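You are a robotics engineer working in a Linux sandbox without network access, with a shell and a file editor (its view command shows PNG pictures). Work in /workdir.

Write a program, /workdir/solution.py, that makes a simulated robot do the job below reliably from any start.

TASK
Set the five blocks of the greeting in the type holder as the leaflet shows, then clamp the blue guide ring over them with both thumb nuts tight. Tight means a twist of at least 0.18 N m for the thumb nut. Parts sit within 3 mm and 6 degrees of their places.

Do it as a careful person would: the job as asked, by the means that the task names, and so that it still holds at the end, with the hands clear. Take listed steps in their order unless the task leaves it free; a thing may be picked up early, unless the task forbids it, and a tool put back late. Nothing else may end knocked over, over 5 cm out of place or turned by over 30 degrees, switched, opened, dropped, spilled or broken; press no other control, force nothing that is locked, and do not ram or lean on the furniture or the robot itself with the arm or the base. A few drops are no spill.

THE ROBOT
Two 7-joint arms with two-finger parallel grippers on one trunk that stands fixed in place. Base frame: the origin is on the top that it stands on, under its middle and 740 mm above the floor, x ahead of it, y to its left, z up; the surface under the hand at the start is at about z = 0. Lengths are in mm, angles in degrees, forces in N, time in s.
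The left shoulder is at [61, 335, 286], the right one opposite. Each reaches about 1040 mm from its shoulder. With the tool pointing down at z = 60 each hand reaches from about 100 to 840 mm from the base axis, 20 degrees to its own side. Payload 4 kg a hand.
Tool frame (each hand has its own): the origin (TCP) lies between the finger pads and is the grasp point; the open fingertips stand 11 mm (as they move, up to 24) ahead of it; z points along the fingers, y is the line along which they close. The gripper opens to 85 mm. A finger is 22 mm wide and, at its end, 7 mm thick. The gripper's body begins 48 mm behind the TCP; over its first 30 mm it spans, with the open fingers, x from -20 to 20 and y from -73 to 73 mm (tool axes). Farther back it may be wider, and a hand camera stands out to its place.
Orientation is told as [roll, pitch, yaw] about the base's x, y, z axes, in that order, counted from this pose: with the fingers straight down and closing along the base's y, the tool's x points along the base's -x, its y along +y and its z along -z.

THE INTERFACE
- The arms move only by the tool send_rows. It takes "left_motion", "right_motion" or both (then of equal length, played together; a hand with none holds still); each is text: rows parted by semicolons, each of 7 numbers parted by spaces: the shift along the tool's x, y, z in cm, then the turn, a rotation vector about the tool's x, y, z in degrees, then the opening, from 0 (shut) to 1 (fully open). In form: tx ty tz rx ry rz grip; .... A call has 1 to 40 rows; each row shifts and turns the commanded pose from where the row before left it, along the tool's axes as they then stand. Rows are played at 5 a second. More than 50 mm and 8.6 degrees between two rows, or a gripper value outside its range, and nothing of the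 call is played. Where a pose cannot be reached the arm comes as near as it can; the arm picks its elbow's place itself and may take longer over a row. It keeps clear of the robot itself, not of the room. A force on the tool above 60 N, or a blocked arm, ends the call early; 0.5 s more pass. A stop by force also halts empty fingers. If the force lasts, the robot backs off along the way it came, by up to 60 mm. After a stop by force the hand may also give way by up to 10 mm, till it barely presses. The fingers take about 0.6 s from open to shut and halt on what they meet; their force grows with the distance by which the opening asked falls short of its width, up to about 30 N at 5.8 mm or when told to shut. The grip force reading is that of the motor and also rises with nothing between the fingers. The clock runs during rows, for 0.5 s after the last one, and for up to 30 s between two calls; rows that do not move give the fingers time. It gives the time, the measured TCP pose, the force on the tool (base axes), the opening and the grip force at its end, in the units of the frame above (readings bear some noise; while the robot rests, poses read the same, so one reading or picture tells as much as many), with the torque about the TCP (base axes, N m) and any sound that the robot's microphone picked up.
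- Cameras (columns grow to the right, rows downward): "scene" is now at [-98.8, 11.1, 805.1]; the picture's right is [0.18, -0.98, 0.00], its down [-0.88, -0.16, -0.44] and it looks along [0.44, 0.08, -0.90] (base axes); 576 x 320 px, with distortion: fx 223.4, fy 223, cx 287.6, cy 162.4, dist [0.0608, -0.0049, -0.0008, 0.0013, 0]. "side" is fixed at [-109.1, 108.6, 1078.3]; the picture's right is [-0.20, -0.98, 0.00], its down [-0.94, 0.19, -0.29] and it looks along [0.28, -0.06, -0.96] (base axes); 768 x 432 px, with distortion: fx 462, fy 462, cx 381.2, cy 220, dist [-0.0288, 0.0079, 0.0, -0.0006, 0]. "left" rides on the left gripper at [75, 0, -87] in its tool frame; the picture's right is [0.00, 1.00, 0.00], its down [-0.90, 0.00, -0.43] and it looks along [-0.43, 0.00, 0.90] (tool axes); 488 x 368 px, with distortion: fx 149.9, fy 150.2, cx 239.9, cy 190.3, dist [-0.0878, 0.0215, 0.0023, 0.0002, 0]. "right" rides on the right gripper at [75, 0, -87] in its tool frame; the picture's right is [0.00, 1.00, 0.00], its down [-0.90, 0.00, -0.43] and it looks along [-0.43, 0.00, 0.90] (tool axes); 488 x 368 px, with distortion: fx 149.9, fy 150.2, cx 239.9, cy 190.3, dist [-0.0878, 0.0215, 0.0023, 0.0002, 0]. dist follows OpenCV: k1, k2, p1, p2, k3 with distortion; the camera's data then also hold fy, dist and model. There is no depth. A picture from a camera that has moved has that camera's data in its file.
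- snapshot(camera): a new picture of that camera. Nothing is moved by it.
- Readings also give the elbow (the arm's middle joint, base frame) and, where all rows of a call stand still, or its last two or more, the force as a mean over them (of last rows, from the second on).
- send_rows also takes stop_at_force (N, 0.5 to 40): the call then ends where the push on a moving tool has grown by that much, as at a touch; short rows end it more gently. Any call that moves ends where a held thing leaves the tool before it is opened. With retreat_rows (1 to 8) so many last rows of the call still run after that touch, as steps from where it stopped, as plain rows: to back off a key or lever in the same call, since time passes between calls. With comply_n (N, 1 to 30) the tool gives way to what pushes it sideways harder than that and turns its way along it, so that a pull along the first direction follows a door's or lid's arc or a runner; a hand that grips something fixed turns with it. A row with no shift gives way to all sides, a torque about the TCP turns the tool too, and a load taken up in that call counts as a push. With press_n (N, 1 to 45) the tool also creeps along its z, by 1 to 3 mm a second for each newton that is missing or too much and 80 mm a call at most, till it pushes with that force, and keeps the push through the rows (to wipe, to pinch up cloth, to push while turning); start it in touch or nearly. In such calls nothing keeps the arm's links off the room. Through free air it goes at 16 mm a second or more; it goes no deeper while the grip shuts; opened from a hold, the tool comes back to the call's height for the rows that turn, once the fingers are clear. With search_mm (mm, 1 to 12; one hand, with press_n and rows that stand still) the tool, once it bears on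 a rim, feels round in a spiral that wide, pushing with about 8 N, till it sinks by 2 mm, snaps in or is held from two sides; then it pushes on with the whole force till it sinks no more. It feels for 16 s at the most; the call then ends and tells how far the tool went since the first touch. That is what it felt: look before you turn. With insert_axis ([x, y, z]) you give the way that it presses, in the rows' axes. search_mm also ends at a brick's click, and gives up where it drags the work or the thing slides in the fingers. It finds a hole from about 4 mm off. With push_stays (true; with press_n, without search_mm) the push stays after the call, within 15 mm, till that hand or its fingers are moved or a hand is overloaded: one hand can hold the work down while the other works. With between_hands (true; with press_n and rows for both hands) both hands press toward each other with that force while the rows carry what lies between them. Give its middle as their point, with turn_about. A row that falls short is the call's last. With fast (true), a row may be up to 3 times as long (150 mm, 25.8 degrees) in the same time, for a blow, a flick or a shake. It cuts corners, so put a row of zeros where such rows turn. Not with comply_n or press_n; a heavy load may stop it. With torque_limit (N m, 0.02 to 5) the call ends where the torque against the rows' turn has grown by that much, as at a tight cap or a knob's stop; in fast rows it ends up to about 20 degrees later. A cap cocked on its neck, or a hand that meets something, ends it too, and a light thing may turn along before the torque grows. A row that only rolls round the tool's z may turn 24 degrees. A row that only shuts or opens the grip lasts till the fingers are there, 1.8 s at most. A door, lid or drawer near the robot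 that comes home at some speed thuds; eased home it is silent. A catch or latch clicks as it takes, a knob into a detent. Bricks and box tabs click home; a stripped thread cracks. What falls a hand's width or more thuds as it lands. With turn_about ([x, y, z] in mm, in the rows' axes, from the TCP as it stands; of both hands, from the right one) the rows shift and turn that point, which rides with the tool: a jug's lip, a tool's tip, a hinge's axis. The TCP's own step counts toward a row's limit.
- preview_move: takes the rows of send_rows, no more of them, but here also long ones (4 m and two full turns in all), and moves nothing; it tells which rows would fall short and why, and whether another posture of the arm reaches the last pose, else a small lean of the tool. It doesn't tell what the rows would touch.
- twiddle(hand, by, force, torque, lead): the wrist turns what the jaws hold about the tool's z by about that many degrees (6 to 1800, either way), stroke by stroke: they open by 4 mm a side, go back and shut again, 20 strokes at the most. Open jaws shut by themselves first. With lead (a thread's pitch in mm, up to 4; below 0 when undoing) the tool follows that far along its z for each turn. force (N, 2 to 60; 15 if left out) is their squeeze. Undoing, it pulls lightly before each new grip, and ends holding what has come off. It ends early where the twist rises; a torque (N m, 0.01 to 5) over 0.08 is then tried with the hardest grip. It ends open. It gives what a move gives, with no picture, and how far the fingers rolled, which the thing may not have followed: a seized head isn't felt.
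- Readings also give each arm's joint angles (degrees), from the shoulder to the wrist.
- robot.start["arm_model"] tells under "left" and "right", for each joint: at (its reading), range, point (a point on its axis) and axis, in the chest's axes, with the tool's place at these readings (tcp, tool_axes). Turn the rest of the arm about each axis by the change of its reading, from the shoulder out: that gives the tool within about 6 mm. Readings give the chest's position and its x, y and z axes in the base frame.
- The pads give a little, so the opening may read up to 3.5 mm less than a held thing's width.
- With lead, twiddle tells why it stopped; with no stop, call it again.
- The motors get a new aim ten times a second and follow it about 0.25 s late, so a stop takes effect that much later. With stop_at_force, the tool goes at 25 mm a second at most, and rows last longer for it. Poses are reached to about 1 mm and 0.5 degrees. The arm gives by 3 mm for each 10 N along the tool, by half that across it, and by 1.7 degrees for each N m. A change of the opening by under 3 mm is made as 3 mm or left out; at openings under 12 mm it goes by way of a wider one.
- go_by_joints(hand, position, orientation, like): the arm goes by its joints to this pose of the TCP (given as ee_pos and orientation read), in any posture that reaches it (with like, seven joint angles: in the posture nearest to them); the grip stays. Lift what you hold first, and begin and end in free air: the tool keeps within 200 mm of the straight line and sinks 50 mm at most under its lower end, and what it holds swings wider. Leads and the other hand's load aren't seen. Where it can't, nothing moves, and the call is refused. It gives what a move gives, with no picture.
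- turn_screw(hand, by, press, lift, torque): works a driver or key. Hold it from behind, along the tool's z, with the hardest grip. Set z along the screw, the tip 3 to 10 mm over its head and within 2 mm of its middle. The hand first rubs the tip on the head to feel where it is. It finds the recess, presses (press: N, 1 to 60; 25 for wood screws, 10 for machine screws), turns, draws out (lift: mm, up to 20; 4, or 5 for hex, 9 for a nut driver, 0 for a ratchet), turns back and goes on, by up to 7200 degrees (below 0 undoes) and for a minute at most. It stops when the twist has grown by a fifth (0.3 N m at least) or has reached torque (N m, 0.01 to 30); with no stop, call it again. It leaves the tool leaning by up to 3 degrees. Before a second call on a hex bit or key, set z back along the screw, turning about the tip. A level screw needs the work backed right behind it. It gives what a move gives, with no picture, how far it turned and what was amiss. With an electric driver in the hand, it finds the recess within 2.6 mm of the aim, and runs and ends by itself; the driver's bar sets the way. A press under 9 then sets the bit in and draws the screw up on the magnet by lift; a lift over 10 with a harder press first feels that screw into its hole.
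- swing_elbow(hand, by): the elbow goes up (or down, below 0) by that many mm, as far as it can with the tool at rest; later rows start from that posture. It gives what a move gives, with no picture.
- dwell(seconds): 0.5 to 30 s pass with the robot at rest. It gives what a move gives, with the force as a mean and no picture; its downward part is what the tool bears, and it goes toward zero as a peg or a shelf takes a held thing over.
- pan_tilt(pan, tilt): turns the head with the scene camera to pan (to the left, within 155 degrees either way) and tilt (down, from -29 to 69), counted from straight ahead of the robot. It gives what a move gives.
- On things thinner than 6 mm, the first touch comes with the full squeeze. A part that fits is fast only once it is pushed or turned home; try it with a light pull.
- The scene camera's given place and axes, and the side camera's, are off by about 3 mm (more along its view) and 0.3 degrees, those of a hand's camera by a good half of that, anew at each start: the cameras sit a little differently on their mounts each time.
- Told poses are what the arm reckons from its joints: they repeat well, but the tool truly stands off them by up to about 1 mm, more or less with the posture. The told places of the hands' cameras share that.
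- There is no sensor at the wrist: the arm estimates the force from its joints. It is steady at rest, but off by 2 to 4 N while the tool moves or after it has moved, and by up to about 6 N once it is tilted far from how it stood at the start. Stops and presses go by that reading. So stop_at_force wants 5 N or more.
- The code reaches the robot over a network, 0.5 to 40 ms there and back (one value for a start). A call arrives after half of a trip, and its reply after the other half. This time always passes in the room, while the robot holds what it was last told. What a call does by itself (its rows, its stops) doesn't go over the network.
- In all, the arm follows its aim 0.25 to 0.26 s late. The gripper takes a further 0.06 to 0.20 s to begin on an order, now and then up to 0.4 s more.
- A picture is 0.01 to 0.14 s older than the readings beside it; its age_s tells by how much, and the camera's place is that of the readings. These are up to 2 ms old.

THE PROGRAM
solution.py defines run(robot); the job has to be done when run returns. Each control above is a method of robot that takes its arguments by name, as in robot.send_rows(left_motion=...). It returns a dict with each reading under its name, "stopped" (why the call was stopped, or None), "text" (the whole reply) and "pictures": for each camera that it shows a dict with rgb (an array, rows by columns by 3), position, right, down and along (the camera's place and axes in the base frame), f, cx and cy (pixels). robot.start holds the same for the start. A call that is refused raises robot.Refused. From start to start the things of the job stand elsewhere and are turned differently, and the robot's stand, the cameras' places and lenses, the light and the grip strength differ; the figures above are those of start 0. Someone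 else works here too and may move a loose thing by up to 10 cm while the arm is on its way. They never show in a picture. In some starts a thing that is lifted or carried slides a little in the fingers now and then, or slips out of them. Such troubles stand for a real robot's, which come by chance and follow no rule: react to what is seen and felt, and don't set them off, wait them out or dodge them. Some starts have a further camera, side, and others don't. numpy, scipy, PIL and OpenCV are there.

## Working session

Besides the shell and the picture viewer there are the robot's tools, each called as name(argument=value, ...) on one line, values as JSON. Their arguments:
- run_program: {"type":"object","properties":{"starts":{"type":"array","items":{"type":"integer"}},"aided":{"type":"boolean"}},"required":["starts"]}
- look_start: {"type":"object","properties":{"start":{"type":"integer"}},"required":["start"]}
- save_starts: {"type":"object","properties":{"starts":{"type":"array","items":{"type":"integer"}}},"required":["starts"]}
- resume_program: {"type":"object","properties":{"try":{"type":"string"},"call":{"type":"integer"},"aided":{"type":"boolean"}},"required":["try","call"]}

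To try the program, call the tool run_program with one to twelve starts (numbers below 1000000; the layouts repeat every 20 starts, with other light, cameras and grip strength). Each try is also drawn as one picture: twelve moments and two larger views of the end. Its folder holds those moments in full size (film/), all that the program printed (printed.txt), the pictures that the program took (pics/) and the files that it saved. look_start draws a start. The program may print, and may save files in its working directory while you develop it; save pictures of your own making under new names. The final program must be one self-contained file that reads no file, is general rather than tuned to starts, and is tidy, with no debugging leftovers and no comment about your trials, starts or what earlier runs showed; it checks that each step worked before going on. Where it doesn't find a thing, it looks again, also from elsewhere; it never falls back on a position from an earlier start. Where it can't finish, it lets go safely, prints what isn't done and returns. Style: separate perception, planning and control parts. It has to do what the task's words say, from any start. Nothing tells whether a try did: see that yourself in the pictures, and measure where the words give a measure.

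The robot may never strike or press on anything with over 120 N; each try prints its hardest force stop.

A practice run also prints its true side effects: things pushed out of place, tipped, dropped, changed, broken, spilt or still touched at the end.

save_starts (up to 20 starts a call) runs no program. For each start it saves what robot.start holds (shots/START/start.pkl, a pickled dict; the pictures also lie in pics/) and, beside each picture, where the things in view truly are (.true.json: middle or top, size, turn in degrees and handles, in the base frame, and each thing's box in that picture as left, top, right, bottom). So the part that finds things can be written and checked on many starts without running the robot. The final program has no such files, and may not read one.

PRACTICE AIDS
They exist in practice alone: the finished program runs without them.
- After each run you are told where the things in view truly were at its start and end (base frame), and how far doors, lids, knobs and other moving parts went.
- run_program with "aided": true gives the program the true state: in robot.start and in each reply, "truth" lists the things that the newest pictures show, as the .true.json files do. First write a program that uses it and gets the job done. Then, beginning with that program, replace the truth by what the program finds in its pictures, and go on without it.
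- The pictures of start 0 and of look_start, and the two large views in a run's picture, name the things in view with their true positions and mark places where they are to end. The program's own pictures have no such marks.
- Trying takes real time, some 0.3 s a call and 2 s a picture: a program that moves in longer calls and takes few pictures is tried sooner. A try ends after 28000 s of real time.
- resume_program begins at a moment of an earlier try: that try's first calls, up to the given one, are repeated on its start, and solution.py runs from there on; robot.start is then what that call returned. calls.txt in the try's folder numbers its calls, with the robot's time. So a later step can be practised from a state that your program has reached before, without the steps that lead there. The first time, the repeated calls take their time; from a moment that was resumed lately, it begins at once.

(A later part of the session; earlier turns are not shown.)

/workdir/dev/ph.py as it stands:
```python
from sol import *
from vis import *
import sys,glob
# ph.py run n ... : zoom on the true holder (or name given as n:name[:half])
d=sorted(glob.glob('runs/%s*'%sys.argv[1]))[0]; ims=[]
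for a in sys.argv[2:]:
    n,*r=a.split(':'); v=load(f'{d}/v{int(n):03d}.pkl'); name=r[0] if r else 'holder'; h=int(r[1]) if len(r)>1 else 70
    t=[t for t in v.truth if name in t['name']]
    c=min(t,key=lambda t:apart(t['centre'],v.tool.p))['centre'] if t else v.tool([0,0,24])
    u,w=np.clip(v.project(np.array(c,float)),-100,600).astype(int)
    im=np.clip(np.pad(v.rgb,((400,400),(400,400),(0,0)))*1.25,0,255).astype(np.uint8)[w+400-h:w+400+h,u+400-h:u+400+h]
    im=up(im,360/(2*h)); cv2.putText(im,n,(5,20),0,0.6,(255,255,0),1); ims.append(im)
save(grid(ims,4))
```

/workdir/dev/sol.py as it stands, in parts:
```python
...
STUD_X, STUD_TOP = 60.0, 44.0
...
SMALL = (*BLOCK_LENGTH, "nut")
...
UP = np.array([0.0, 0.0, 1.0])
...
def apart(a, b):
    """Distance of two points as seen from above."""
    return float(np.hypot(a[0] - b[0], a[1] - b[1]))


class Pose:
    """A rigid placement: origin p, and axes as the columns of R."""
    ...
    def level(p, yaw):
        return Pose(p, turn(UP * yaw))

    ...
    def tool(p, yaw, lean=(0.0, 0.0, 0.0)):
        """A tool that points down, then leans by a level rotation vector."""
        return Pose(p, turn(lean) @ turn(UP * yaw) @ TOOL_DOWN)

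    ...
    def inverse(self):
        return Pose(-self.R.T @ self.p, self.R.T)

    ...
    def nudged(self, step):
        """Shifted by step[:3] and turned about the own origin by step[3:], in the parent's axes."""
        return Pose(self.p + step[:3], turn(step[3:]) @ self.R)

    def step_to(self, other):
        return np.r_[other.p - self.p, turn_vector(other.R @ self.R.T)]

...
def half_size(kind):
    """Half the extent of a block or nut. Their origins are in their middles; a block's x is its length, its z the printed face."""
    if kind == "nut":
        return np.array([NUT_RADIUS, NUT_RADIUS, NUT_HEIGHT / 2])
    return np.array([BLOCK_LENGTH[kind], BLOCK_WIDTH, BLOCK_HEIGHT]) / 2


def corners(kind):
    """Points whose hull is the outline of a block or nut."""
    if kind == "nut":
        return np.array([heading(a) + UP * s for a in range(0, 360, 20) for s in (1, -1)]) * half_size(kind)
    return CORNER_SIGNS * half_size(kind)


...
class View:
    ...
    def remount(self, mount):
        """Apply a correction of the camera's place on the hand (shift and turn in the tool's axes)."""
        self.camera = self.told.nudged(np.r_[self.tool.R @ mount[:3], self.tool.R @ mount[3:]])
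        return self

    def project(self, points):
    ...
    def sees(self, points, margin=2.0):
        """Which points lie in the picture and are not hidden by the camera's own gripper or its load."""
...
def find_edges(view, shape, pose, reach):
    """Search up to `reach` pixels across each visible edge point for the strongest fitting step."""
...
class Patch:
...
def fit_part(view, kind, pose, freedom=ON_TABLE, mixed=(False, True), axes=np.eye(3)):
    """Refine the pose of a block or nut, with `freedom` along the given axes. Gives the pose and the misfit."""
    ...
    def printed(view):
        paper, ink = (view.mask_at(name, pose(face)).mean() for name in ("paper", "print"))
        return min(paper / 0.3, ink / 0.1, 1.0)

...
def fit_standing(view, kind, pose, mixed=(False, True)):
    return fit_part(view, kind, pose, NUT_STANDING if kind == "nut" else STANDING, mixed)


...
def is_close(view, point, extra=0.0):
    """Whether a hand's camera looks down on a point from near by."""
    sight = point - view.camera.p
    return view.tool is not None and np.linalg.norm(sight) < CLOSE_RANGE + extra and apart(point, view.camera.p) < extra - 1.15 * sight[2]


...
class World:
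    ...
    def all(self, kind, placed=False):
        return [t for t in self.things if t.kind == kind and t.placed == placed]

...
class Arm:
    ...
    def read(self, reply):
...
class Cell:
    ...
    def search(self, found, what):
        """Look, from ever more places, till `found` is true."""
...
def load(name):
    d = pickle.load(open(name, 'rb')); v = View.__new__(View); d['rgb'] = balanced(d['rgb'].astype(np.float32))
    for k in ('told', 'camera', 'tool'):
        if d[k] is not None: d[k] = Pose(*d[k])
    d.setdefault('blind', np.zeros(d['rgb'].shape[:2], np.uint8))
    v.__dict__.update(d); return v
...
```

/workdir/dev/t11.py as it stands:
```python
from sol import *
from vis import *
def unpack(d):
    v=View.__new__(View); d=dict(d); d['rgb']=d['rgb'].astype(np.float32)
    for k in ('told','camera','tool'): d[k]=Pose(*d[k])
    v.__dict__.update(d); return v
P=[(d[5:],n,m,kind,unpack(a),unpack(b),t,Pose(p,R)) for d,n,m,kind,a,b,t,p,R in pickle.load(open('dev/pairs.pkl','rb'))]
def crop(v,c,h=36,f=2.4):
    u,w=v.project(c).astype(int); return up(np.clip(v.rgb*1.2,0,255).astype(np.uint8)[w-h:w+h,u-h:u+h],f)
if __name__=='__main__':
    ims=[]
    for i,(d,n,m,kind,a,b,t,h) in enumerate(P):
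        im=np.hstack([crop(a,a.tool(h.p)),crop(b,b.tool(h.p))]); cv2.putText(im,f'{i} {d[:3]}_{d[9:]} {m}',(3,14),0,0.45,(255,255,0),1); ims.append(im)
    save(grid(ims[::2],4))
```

View /workdir/dev/v.png

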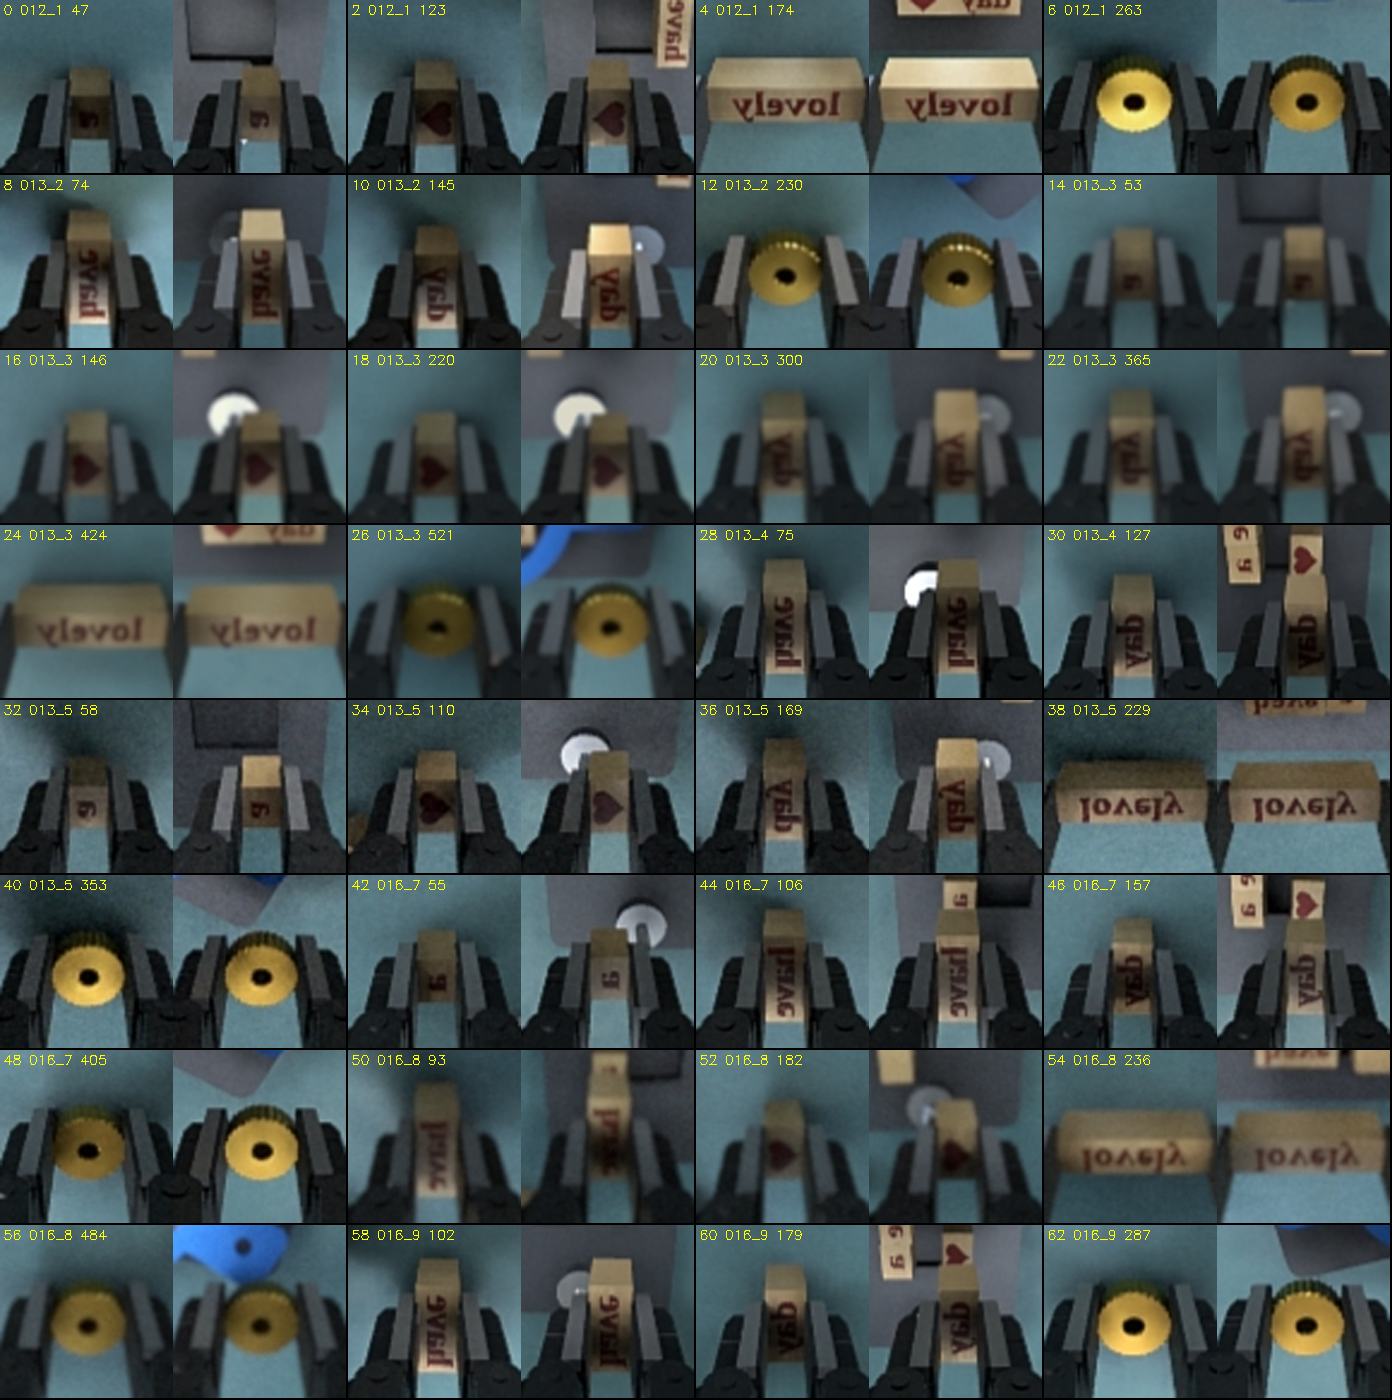

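```bash
cd /workdir; cat > dev/t12.py <<'E'
from t11 import *
FREE=np.array([4.0,1.0,4.0,0.01,10.0,1.0])
for i,(d,n,m,kind,a,b,t,h) in enumerate(P):
    F=FREE if kind!='nut' else FREE*[1,1,1,1,1,0.01]
    pa,ma=fit_part(a,kind,a.tool@h,F,(True,True),a.tool.R); ha=a.tool.inverse()@pa
    pb,mb=fit_part(b,kind,b.tool@ha,F,(True,True,True),b.tool.R); hb=b.tool.inverse()@pb
    c=corners(kind); c=c[c[:,2]>0]
    dpx=b.project(pb(c))-b.project((b.tool@ha)(c))
    tr=''
    if t:
        x=[q for q in t if q['name'].startswith({'a':'short','nut':'thumb'}.get(kind,kind))]
        x=min(x,key=lambda q:np.linalg.norm(q['centre']-pb.p)); e=b.tool@h
        tr=f"true d {((x['centre']-e.p)@b.tool.R).round(1)} tilt {x['tilt']}"
    print(i,d,m,kind,'a-h',h.step_to(ha)[[0,2,4]].round(1),'b-a',ha.step_to(hb)[[0,2,4]].round(1),'px %.1f'%np.abs(dpx[:,1]).max(),'%.3f %.3f'%(ma,mb),tr)
E
python3 dev/t12.py
```

```text
0 012_start1 47 a a-h [ -3.4   1.9 -16.7] b-a [ 0.3 -1.6  2.7] px 1.4 0.141 0.105 
1 012_start1 94 have a-h [-0.9  1.2 -0.7] b-a [-0.6  0.6  1.3] px 0.9 0.109 0.127 
2 012_start1 123 heart a-h [ -1.5  -0.  -12.9] b-a [-0.1 -2.4 -4.2] px 1.5 0.163 0.129 
3 012_start1 148 day a-h [ 1.3 -2.   3.9] b-a [ -0.8   0.8 -10.4] px 3.7 0.176 0.140 
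4 012_start1 174 lovely a-h [-0.7  1.2 -3.4] b-a [ 0.3 -0.4 -0.3] px 0.2 0.080 0.102 
5 012_start1 233 nut a-h [-3.5  4.2 -3.3] b-a [ 1.5 -2.1  2.1] px 0.4 0.106 0.120 
6 012_start1 263 nut a-h [-2.3  2.9 -0.9] b-a [-2.1  2.6 -2.1] px 0.1 0.086 0.089 
7 013_start2 48 a a-h [-0.2 -0.3 -4.3] b-a [-2.3  2.9  3.2] px 1.4 0.159 0.083 true d [-0.4  1.8 -2.1] tilt 0
8 013_start2 74 have a-h [ 0.3 -0.3 -2.8] b-a [-1.8  1.6  2.1] px 1.9 0.152 0.085 true d [-0.9  0.9 -0.8] tilt 0
9 013_start2 100 heart a-h [ -1.8   0.3 -12.6] b-a [ 2.  -3.9 -3.9] px 1.0 0.122 0.145 true d [-2.   1.3 -7.5] tilt 0
10 013_start2 145 day a-h [ 1.  -1.8  0.3] b-a [  0.5  -6.6 -15.1] px 4.8 0.167 0.122 true d [-1.1  1.  -8. ] tilt 1
11 013_start2 172 lovely a-h [-1.6  1.9 -4.3] b-a [-0.1 -0.  -0.9] px 0.1 0.081 0.081 true d [-1.9  0.7 -0.6] tilt 0
12 013_start2 230 nut a-h [-3.5  4.1 -4.2] b-a [-1.4  1.6 -3.2] px 0.4 0.122 0.148 true d [-1.7  0.3  0.1] tilt 1
13 013_start2 266 nut a-h [-1.4  1.7 -1.3] b-a [-1.4  1.7 -5.4] px 1.2 0.172 0.184 true d [-0.4  1.3 -0.6] tilt 1
14 013_start3 53 a a-h [-3.1  5.2 -0.6] b-a [ 1.  -1.3 -0.3] px 0.2 0.097 0.092 true d [-0.9 -0.4 -0.3] tilt 0
15 013_start3 100 have a-h [ 0.4 -0.6  0. ] b-a [0.  0.  0.7] px 0.3 0.084 0.091 true d [-0.1 -0.4 -2.6] tilt 0
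16 013_start3 146 heart a-h [ -1.9  -0.1 -17.9] b-a [-1.4  1.1  2.3] px 1.5 0.117 0.140 true d [-1.8  0.5 -6.6] tilt 0
17 013_start3 176 heart a-h [ -2.5   0.7 -18.9] b-a [-1.8  1.2  3.5] px 2.2 0.112 0.140 true d [-1.6 -0.1 -7.4] tilt 1
18 013_start3 220 heart a-h [ -2.2   0.6 -18.3] b-a [-2.7  1.7  3. ] px 2.6 0.104 0.148 true d [-1.2 -0.1 -8.1] tilt 0
19 013_start3 267 day a-h [ 3.1 -4.8 -1.8] b-a [-0.2  0.2  0.5] px 0.4 0.100 0.088 true d [ 2.  -0.5 -6.4] tilt 1
20 013_start3 300 day a-h [ 2.5 -5.2 -1.2] b-a [ 0.2 -0.2  0.7] px 0.2 0.105 0.087 true d [ 3.1 -0.9 -7.7] tilt 1
21 013_start3 332 day a-h [ 2.2 -4.1 -1.7] b-a [ 0.6 -0.6 -2.6] px 1.3 0.110 0.092 true d [ 2.1 -0.9 -6.6] tilt 1
22 013_start3 365 day a-h [ 2.2 -3.9 -1.1] b-a [-0.1  1.3 -0. ] px 1.0 0.099 0.087 true d [ 2.4 -1.  -5.3] tilt 0
23 013_start3 398 day a-h [ 0.2 -4.6 -0.1] b-a [-0.1  0.  -0.3] px 0.1 0.104 0.093 true d [ 0.1 -0.4 -6.6] tilt 0
24 013_start3 424 lovely a-h [-1.1  1.6 -4.3] b-a [-0.3  0.6  0.5] px 0.4 0.086 0.085 true d [-1.3  0.4  0.2] tilt 0
25 013_start3 487 nut a-h [-4.3  4.8 -8.2] b-a [-0.   0.3  1.1] px 0.3 0.131 0.122 true d [-2.  -0.2 -0.2] tilt 0
26 013_start3 521 nut a-h [-4.1  4.8 -7.8] b-a [-1.2  1.1 -0.9] px 0.3 0.117 0.105 true d [-2.   0.3 -0.3] tilt 0
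27 013_start4 50 a a-h [-2.6  3.8 -1.6] b-a [-0.1  0.2  0.5] px 0.2 0.118 0.110 true d [-0.7  0.1 -0.9] tilt 0
28 013_start4 75 have a-h [-1.4  1.7 -0.7] b-a [-0.3  0.4 -0.2] px 0.1 0.130 0.121 true d [-0.6 -0.2 -0.9] tilt 1
29 013_start4 102 heart a-h [ -1.8  -1.1 -18.3] b-a [-1.4  2.1 -0.1] px 0.4 0.138 0.104 true d [-1.7 -1.  -7.2] tilt 1
30 013_start4 127 day a-h [ 0.4 -0.5  3.8] b-a [-1.3 -4.9 -6.4] px 5.1 0.167 0.089 true d [-1.3 -1.1 -6.6] tilt 0
31 013_start4 156 lovely a-h [-2.4  2.6 -3.5] b-a [ 0.3 -0.3 -0.5] px 0.5 0.095 0.110 true d [-2.3 -0.2  0.8] tilt 0
32 013_start5 58 a a-h [-2.9  3.5 -1.9] b-a [-0.2  0.4  1.5] px 0.5 0.134 0.090 true d [-0.8  0.7 -0.9] tilt 1
33 013_start5 82 have a-h [-0.5  0.6 -0.7] b-a [ 1.3 -1.5  1.3] px 0.1 0.127 0.133 true d [ 0.7 -0.  -2.2] tilt 0
34 013_start5 110 heart a-h [ 1.8 -3.5 -2.2] b-a [ 0.3 -0.2 -1.1] px 0.5 0.133 0.114 true d [ 4.  -0.7 -6.5] tilt 1
35 013_start5 137 day a-h [ 1.9 -2.7 -1.4] b-a [ 0.2 -0.2 -0.2] px 0.3 0.117 0.089 true d [ 2.6  0.1 -5.7] tilt 0
36 013_start5 169 day a-h [ 2.5 -3.3 -0. ] b-a [-0.1 -0.  -1. ] px 0.2 0.130 0.092 true d [ 3.2  0.3 -6.4] tilt 0
37 013_start5 202 day a-h [ 2.6 -3.3 -0.1] b-a [-0.4  0.3 -1.2] px 0.3 0.128 0.090 true d [ 3.3  0.2 -5.8] tilt 0
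38 013_start5 229 lovely a-h [-1.5  1.6 -3.4] b-a [-0.3  0.4 -0.1] px 0.1 0.124 0.090 true d [-1.3 -0.3 -0.3] tilt 0
39 013_start5 317 nut a-h [-3.9  4.7 -2.7] b-a [-0.5  0.6 -0.8] px 0.1 0.089 0.080 true d [-1.  -0.9  0.2] tilt 1
40 013_start5 353 nut a-h [-3.7  4.3 -3.4] b-a [0. 0. 0.] px 0.0 0.083 0.099 true d [-0.5 -0.6 -1.3] tilt 1
41 016_start16 61 a a-h [-0.3  0.1 -1.5] b-a [ 1.  -1.3 -0. ] px 0.4 0.119 0.092 true d [ 1.7 -0.1 -5.1] tilt 1
42 016_start7 55 a a-h [-2.5  3.   3.4] b-a [ 2.3 -2.  -4.4] px 2.3 0.132 0.113 true d [ 1.8 -0.3 -4. ] tilt 0
43 016_start7 80 have a-h [ 1.7 -2.7 -1. ] b-a [0.8 0.4 0.7] px 1.0 0.109 0.099 true d [ 1.9  0.2 -3.9] tilt 0
44 016_start7 106 have a-h [ 1.  -2.1 -1.5] b-a [ 0.8 -0.9  0.8] px 0.0 0.120 0.107 true d [ 1.9  0.8 -5.1] tilt 0
45 016_start7 133 heart a-h [-3.2  4.1 -2.1] b-a [ 0.2 -0.4 -0.4] px 0.2 0.164 0.121 true d [-2.5 -0.2  1.4] tilt 3
46 016_start7 157 day a-h [-2.7  3.5 -1. ] b-a [ 0.5 -0.6  0.3] px 0.2 0.122 0.118 true d [-2.2  0.2  0.4] tilt 1
47 016_start7 183 lovely a-h [-2.8  3.4 -3. ] b-a [-0.3  0.2 -0.7] px 0.2 0.111 0.089 true d [-1.  -0.3  1.3] tilt 1
48 016_start7 405 nut a-h [-2.8  3.3 -2.8] b-a [-0.7  0.9  1.1] px 0.5 0.128 0.072 true d [-0.3  1.  -0. ] tilt 1
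49 016_start8 70 a a-h [-0.1 -0.5 -3.2] b-a [ 1.  -2.1  0.4] px 0.7 0.120 0.126 true d [ 2.6 -0.1 -5.5] tilt 1
50 016_start8 93 have a-h [-0.8  0.9 -0.1] b-a [1.1 6.1 8.6] px 6.4 0.105 0.110 true d [-0.8 -1.   8.1] tilt 0
51 016_start8 127 have a-h [-0.6  0.9  0.7] b-a [ 2.5 -2.6  3. ] px 0.4 0.120 0.113 true d [-1.2 -1.  -0.7] tilt 1
52 016_start8 182 heart a-h [-1.5  1.8 -4.9] b-a [ 0.5 -0.8  1.7] px 0.5 0.103 0.101 true d [-0.8 -1.5 -0.6] tilt 3
53 016_start8 209 day a-h [-0.6  0.7 -1.2] b-a [ 1.5 -1.   2.6] px 0.7 0.112 0.102 true d [-1.1 -0.4 -0.3] tilt 1
54 016_start8 236 lovely a-h [-1.5  2.1 -4.8] b-a [-0.1  0.   0.7] px 0.4 0.124 0.096 true d [-1.1 -0.1 -0.5] tilt 0
55 016_start8 288 lovely a-h [-1.1  1.4 -5.3] b-a [-0.3  0.5  0.8] px 0.3 0.115 0.096 true d [-1.2 -0.1 -0.8] tilt 0
56 016_start8 484 nut a-h [-3.3  3.8 -4.6] b-a [-0.7  0.8 -2.5] px 0.4 0.105 0.118 true d [-1.8 -0.3  0. ] tilt 2
57 016_start9 79 a a-h [ -3.6   1.4 -17.5] b-a [-2.1  1.   8.4] px 4.2 0.127 0.177 true d [-3.7 -1.2 -6. ] tilt 1
58 016_start9 102 have a-h [-2.6  3.2 -0.5] b-a [-0.3 -0.1 -0.2] px 0.4 0.119 0.102 true d [-1.1  1.7  0.7] tilt 2
59 016_start9 152 heart a-h [-2.   2.6 -1.5] b-a [ 0.4 -1.2 -2. ] px 0.5 0.141 0.095 true d [-0.6  1.6  0.1] tilt 1
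60 016_start9 179 day a-h [-1.7  2.8 -1. ] b-a [0.1 0.2 0.9] px 0.3 0.132 0.127 true d [-1.5 -0.6  0.4] tilt 1
61 016_start9 226 lovely a-h [-1.9  2.1 -2.7] b-a [ 0.2 -0.3 -0.1] px 0.3 0.103 0.090 true d [ 0.3 -1.2 -0.4] tilt 0
62 016_start9 287 nut a-h [-5.   6.  -4.1] b-a [ 0.3 -0.3 -1.1] px 0.4 0.096 0.092 true d [-0.8 -0.6 -0.1] tilt 1
63 016_start9 320 nut a-h [-3.1  3.8 -2.5] b-a [ 0.3 -0.2  0.7] px 0.1 0.081 0.108 true d [-0.8 -0.9  0.5] tilt 0
```

```bash
cd /workdir; grep -h "mount" runs/00[89]*/printed.txt runs/01[0-36]*/printed.txt | cut -c1-110; grep -h -E "grip (nut|ring)" runs/01[236]*/printed.txt | head -30
```

```text
mount [ 1.06  2.   -2.25  0.04 -0.25 -0.  ] [252.79 108.39  -0.04] yaw -78.53 tilt 0.13 0.8958333333333334 559
   [172] mount [ 0.62  1.35  0.09 -0.17 -0.12 -0.  ] [252.8  108.48  -2.53] yaw 101.40 tilt 0.18 0.89 544
   [34] mount [-1.28 -0.47  3.75 -0.03  0.09 -0.  ] [411.5  166.89   0.11] yaw 145.17 tilt 0.01 0.93 564
   [35] mount [ 0.91 -0.69  2.93 -0.06 -0.14  0.  ] [218.43 -73.37   0.07] yaw 79.59 tilt 0.04 0.96 573
   [40] mount [-0.66 -0.15  2.03 -0.12 -0.18  0.  ] [268.33 177.41   0.05] yaw -36.44 tilt 0.03 0.97 586
   [37] mount [-1.72  0.53  2.46 -0.25 -0.12 -0.04] [332.94 445.77   0.06] yaw 140.23 tilt 0.08 0.99 524
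   [45] mount [ 0.31  1.08 -0.18 -0.22 -0.23 -0.  ] [443.71 292.19   0.01] yaw 43.78 tilt 0.09 0.9 547
   [47] mount [-2.65  0.74  3.49 -0.08 -0.28  0.03] [281.06 485.16   0.08] yaw 156.00 tilt 0.06 0.97 518
   [38] mount [-1.35  0.25  1.88 -0.1  -0.1  -0.16] [381.67 293.59   0.03] yaw 45.19 tilt 0.04 0.97 589
   [35] mount [-0.68 -2.09  1.56 -0.06 -0.41 -0.  ] [347.25 284.06   0.04] yaw 137.71 tilt 0.11 0.9 551
   [34] mount [-2.15 -0.81  2.13  0.02 -0.04  0.  ] [269.98 230.42   0.04] yaw 1.54 tilt 0.06 0.98 593
   [203] grip ring 11.2 [-1.2  0.6 -0.3  0.  -0.  -0.1]
   [227] grip nut 25.2 [-0.3  0.1 -0.5  0.3  0.  -0. ]
   [257] grip nut 26.0 [-0.2  0.  -0.1 -0.1  0.1  0. ]
   [199] grip ring 11.2 [ 0.3  0.6  1.1 -0.1  0.  -0.2]
   [224] grip nut 25.6 [ 0.2  1.   0.1 -0.2  0.1 -0.1]
   [260] grip nut 26.0 [ 0.   0.2 -0.3 -0.1  0.  -0. ]
   [455] grip ring 11.0 [ 0.6  0.8  0.2 -0.1 -0.1  0.1]
   [481] grip nut 25.1 [-0.3 -0.3 -0.3 -0.2 -0.   0.3]
   [515] grip nut 25.8 [ 0.1 -0.5  0.1  0.2  0.1  0.1]
   [184] grip ring 11.1 [ 0.1  0.5 -0.1  0.2 -0.1 -0.1]
   [258] grip ring 11.3 [-1.2  0.6  1.1 -0.3  0.  -0. ]
   [285] grip nut 25.7 [-1.4  0.5  1.6 -0.1  0.2 -0.2]
   [311] grip nut 25.7 [ 1.  -0.1  0.2  0.3 -0.1 -0. ]
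   [347] grip nut 25.7 [ 0.1  0.1 -1.2 -0.1  0.  -0.1]
   [222] grip ring 9.4 [ 0.5  0.3  1.2 -0.  -0.2 -0.3]
   [252] grip ring 8.6 [ 1.1  0.5  0.5 -0.  -0.1 -0.1]
   [277] grip ring 8.6 [ 1.8  0.7  1.8 -0.1 -0.4  0.3]
   [302] grip ring 10.4 [ 0.7  0.3  0.1 -0.   0.1  0.3]
   [364] grip ring 11.2 [-0.3  0.3 -0.5 -0.1 -0.1  0.1]
   [389] grip nut 25.2 [-0.4  0.4  0.2 -0.   0.   0.1]
   [399] grip nut 25.2 [ 0.2 -0.  -0.5 -0.   0.2 -0.1]
   [315] grip ring 11.3 [-1.5  0.  -0.4 -0.1  0.2 -0.1]
   [372] grip ring 9.3 [ 0.4 -0.   0.8 -0.   0.2 -0.1]
   [406] grip ring 9.6 [-0.7  0.7  0.   0.1 -0.2 -0.3]
   [447] grip ring 10.4 [-0.3  0.4  0.2 -0.   0.2  0.2]
   [478] grip nut 26.1 [-0.1  0.8 -0.   0.2  0.1  0.2]
   [256] grip ring 11.3 [ 1.2  0.9  0.6 -0.3  0.3  0.2]
   [281] grip nut 25.4 [ 0.6  0.8  0.1  0.2 -0.1 -0.1]
   [314] grip nut 26.1 [-0.3  0.4 -0.2 -0.3 -0.1  0.2]
```

```bash
cd /workdir; cat > dev/t13.py <<'E'
from sol import *
import glob,re
NAMES={'shortest':'a','thumb':'nut'}
for d in sorted(glob.glob('runs/013*')+glob.glob('runs/016*')):
    txt=open(d+'/printed.txt').read(); m=re.search(r'\[(\d+)\] mount \[([^\]]*)\]',txt); n0=int(m[1]); mount=np.array(m[2].split(),float)
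    A=[];B=[]
    for f in sorted(glob.glob(d+'/v*.pkl')):
        v=load(f)
        if int(f[-7:-4])<=n0 or np.allclose(v.camera.p,v.told.p) or v.blind.any(): continue
        for t in v.truth:
            kind=NAMES.get(t['name'].split()[0],t['name'].split()[0])
            if kind not in SMALL or t['tilt']>1 or t['foot_top_z'][0]>0.5: continue
            p=Pose.level((*t['centre'][:2],half_size(kind)[2]),t['yaw'])
            if not (is_close(v,p.p) and v.sees(p(corners(kind))).all()): continue
            q,mis=min((fit_standing(v,kind,p@Pose.level((0,0,0),a)) for a in ((0,) if kind=='nut' else (0,180))),key=lambda f:f[1])
            if mis>0.15 or apart(q.p,p.p)>4: continue
            s=p(UP*half_size(kind)[2]*0.8)-v.camera.p; s=s/-s[2]
            e=q.p-p.p
            for i in range(2):
                A.append([v.tool.R[i,0],v.tool.R[i,1],-s[i]]); B.append(e[i])
    A=np.array(A);B=np.array(B)
    if len(B)<12: continue
    x=np.linalg.lstsq(A,B,rcond=None)[0]; r=B-A@x
    print(d,len(B)//2,'mount',mount[:3],'excess in the mount',x.round(2),'+-',(r.std()*np.sqrt(np.diag(np.linalg.inv(A.T@A)))).round(2),'rms %.2f'%r.std())
E
python3 dev/t13.py
```

```text
runs/013_start2 28 mount [ 0.91 -0.69  2.93] excess in the mount [-0.01 -0.14  2.04] +- [0.11 0.11 0.15] rms 0.56
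runs/013_start3 81 mount [-0.66 -0.15  2.03] excess in the mount [ 0.48 -0.31  1.69] +- [0.06 0.05 0.07] rms 0.46
runs/013_start4 19 mount [-1.72  0.53  2.46] excess in the mount [-0.35 -0.11  1.94] +- [0.15 0.14 0.21] rms 0.53
runs/013_start5 24 mount [ 0.31  1.08 -0.18] excess in the mount [-0.11  0.66  1.83] +- [0.14 0.1  0.2 ] rms 0.50
runs/016_start16 30 mount [-2.65  0.74  3.49] excess in the mount [-0.38 -0.2   1.8 ] +- [0.07 0.07 0.09] rms 0.37
runs/016_start7 44 mount [-1.35  0.25  1.88] excess in the mount [ 0.06 -0.04  1.68] +- [0.04 0.05 0.08] rms 0.29
runs/016_start8 32 mount [-0.68 -2.09  1.56] excess in the mount [ 0.22 -0.14  2.  ] +- [0.08 0.07 0.11] rms 0.42
runs/016_start9 48 mount [-2.15 -0.81  2.13] excess in the mount [-0.28  0.65  2.37] +- [0.15 0.14 0.2 ] rms 0.98
```

```bash
cd /workdir; cat > dev/t14.py <<'E'
from sol import *
import glob,re
from scipy.optimize import least_squares
EX={'013_start2':[-0.01,-0.14,2.04],'013_start3':[0.48,-0.31,1.69],'013_start4':[-0.35,-0.11,1.94],'013_start5':[-0.11,0.66,1.83],'016_start7':[0.06,-0.04,1.68],'016_start8':[0.22,-0.14,2.0],'016_start9':[-0.28,0.65,2.2]}
for r,ex in EX.items():
    d='runs/'+r; txt=open(d+'/printed.txt').read(); m=re.search(r'\[(\d+)\] mount \[([^\]]*)\] \[([^\]]*)\] yaw (\S+)',txt); n0=int(m[1]); mount=np.array(m[2].split(),float)
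    H=Pose.level(np.array(m[3].split(),float)*[1,1,0],float(m[4])); mount[2]-=ex[2]
    hits=[]
    for f in sorted(glob.glob(d+'/v*.pkl')):
        n=int(f[-7:-4])
        if not n0-8<n<n0+170: continue
        v=load(f)
        if n>n0 and np.allclose(v.camera.p,v.told.p): continue
        v.remount(mount)
        if np.linalg.norm(v.camera.p-H.p)>260 or v.camera.p[2]<120: continue
        t=[t for t in v.truth if 'holder' in t['name']]
        if not t or apart(t[0]['centre'],H.p)>1.5: continue
        h=find_edges(v,holder_shape,H,2.5)
        if len(h.points)>60: hits.append(h)
    def res(x):
        out=[]
        for i,h in enumerate(hits):
            P=h.points.copy(); col=P[:,2]>20; sx=np.sign(P[:,0])
            c=np.c_[sx*STUD_X,0*sx,P[:,2]]
            P[col]=(c+(P-c)*(1+x[0]/12)+np.c_[sx*0,0*sx,0*sx+x[1]])[col]
            e=~col&(np.abs(h.points[:,0])>77.9); s=~col&~e
            P[e,0]+=sx[e]*x[2]; P[s,1]+=np.sign(P[s,1])*x[3]; P[~col,2]+=x[4]
            Hh=H.nudged(np.r_[x[5+3*i:7+3*i],0,0,0,x[7+3*i]])
            out.append(((h.view.project(Hh(P))-h.pixels)*h.normals).sum(1)*h.weights)
        return np.concatenate(out+[x[5:]*0.5])
    s=least_squares(res,np.zeros(5+3*len(hits)),loss='soft_l1',f_scale=0.3)
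    print(r,len(hits),'collar r, z; plate ends, sides, z',s.x[:5].round(2),'rms %.2f'%np.sqrt((s.fun**2).mean()))
E
python3 dev/t14.py
```

```text
013_start2 3 collar r, z; plate ends, sides, z [ 0.18  2.06 -0.23 -0.55  2.66] rms 0.16
013_start3 0 collar r, z; plate ends, sides, z [0. 0. 0. 0. 0.] rms nan
013_start4 25 collar r, z; plate ends, sides, z [0.07 2.03 0.04 0.04 2.06] rms 0.17
013_start5 23 collar r, z; plate ends, sides, z [0.07 1.7  0.08 0.17 1.44] rms 0.29
016_start7 30 collar r, z; plate ends, sides, z [0.07 1.63 0.11 0.13 1.51] rms 0.20
016_start8 28 collar r, z; plate ends, sides, z [0.24 1.76 0.05 0.1  1.58] rms 0.29
016_start9 22 collar r, z; plate ends, sides, z [0.08 2.15 0.11 0.14 1.97] rms 0.18/workdir/dev/t14.py:32: RuntimeWarning: Mean of empty slice.
  print(r,len(hits),'collar r, z; plate ends, sides, z',s.x[:5].round(2),'rms %.2f'%np.sqrt((s.fun**2).mean()))
numpy/_core/_methods.py:144: RuntimeWarning: invalid value encountered in scalar divide
  ret = ret.dtype.type(ret / rcount)
```

```bash
cd /workdir; grep -h -E "height" runs/01[236]*/printed.txt | awk '{print $3}' | sort -n | awk '{printf "%s ", $1}'; echo; grep -h -E "height|move|pressed" runs/016_start9/printed.txt runs/016_start8/printed.txt | cut -c1-80; python3 dev/ph.py 016_start9 $(ls runs/016_start9/v*.pkl | sed 's/.*v\([0-9]*\).pkl/\1:holder:90/' | sed -n 7,14p)
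```

```text
5.1 5.4 5.5 5.5 5.5 5.6 5.6 5.7 5.7 5.7 5.8 5.8 5.8 5.8 5.8 5.9 5.9 5.9 6.0 6.0 6.0 6.0 6.0 6.0 6.1 6.1 6.1 6.3 6.3 6.3 6.4 6.5 7.5 10.8 11.0 11.4 11.5 11.7 12.0 12.2 12.2 12.2 12.3 12.3 12.5 12.5 12.5 12.5 12.6 14.5 14.6 14.6 14.7 14.7 14.7 14.7 14.7 14.8 14.9 14.9 15.9 16.0 16.1 16.3 16.3 16.4 16.4 16.4 16.4 16.5 16.5 16.5 16.5 16.5 16.6 16.7 16.7 16.7 16.7 16.7 16.7 16.8 21.3 21.4 21.5 21.6 21.8 21.8 22.5 22.5 22.6 
   [34] move a left False [208.94 599.09  11.5 ] yaw 165.70 tilt 0.00 [400.  200
   [58] move a right True [399.39 200.76  11.5 ] yaw -14.53 tilt 0.00 [251.62 24
   [66] move a right True [401.6  199.71  11.5 ] yaw 166.78 tilt 0.00 [251.62 24
   [82] height 6.3 [ 1.9 -2.3  6.3]
   [89] move have right True [277.9  139.91  11.51] yaw -155.68 tilt 0.02 [278.6
   [105] height 16.0 [ 1.  -2.2 16. ]
   [108] height 6.0 [-0.6 -2.6  6. ]
   [115] move heart right False [242.09 402.6   11.48] yaw -145.45 tilt 0.01 [14
   [137] move heart right True [139.84 259.93  11.5 ] yaw -175.55 tilt 0.00 [255
   [156] height 5.8 [2.1 2.6 5.8]
   [165] move day right True [217.19 337.3   11.4 ] yaw 169.66 tilt 0.06 [282.02
   [182] height 16.3 [ 1.6  1.9 16.3]
   [184] height 5.4 [-0.4  2.   5.4]
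   [191] move lovely right False [342.32 345.94  11.35] yaw -51.34 tilt 0.07 [42
   [213] move lovely right True [421.5  200.43  11.5 ] yaw -51.02 tilt 0.00 [270
   [235] height 21.3 [ 0.5  1.  21.3]
   [237] height 12.0 [-0.4 -0.  12. ]
   [245] pressed -0.1
   [248] move ring right True [385.86  78.44  17.63] yaw -67.26 tilt 0.35 [270.0
   [273] move nut right True [132.01 134.57   7.48] yaw 0.00 tilt 0.00 [210.22 2
   [304] pressed 0.6
   [307] move nut right True [477.38 227.52   7.49] yaw -0.00 tilt 0.00 [330.05 
   [351] pressed 0.6
   [35] move a right False [251.86 421.37  11.51] yaw -62.70 tilt 0.01 [220.  26
   [57] move a right True [219.34 261.    11.5 ] yaw -63.71 tilt 0.00 [351.17 26
   [73] height 5.5 [ 2.2 -1.4  5.5]
   [80] move have right True [446.6  123.96  11.49] yaw 3.85 tilt 0.01 [331.4  2
   [98] height 14.6 [ 2.4 -1.6 14.6]
   [101] height 14.6 [ 2.1 -1.7 14.6]
   [114] move have right True [257.25 218.7   11.51] yaw 59.30 tilt 0.00 [331.18
   [131] height 16.7 [ 2.  -1.1 16.7]
   [134] height 5.6 [-1.2 -1.5  5.6]
   [141] move heart right False [504.72 334.67  11.47] yaw 58.70 tilt 0.01 [460.
   [147] move heart right False [571.87 345.85  11.5 ] yaw 51.25 tilt 0.00 [460.
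   [169] move heart right True [458.56 162.16  11.5 ] yaw 50.47 tilt 0.00 [368.6
   [185] height 6.0 [2.8 2.2 6. ]
   [194] move day right True [394.24  47.61  11.5 ] yaw -23.56 tilt 0.00 [348.27
   [213] height 16.4 [ 2.1  2.3 16.4]
   [215] height 5.9 [1.1 1.7 5.9]
   [222] move lovely right True [379.98 150.97  11.44] yaw -130.73 tilt 0.03 [34
   [243] height 21.6 [ 0.4  1.4 21.6]
   [245] height 14.9 [ 0.1 -0.2 14.9]
   [247] height 14.7 [ 0.6 -0.4 14.7]
   [250] height 14.7 [-0.2 -0.1 14.7]
   [252] height 14.9 [ 1.2 -0.2 14.9]
   [254] height 14.7 [-1.3 -0.  14.7]
   [256] height 14.5 [ 0.5  0.  14.5]
   [258] height 14.7 [-0.6 -0.  14.7]
   [260] height 14.7 [ 1.8 -0.1 14.7]
   [262] height 14.8 [-2.1 -0.  14.8]
   [275] move lovely right True [259.17 201.15  11.5 ] yaw 149.43 tilt 0.00 [347
   [295] height 22.5 [ 0.1  1.8 22.5]
   [297] height 12.5 [-0.3 -0.  12.5]
   [305] pressed 0.4
   [308] move ring right True [234.99 -26.72  16.4 ] yaw -140.60 tilt 0.47 [347.
   [365] move ring right True [178.94 197.49   4.54] yaw -90.59 tilt 0.32 [347.5
   [395] move ring right True [180.16 191.67   5.4 ] yaw -85.99 tilt 0.91 [347.2
   [399] move ring right True [180.23 191.66   4.49] yaw -85.39 tilt 0.49 [347.2
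   [428] move ring right True [180.01 193.68   4.82] yaw -97.84 tilt 0.43 [347.3
   [432] move ring right True [179.93 193.49   4.68] yaw -97.71 tilt 0.56 [347.3
   [436] move ring right True [179.94 193.62   5.46] yaw -97.63 tilt 1.03 [347.3
   [440] move ring right True [179.95 193.52   4.75] yaw -97.80 tilt 0.42 [347.3
   [471] move nut right True [282.67 117.44   7.47] yaw 0.00 tilt 0.00 [391.73 2
```

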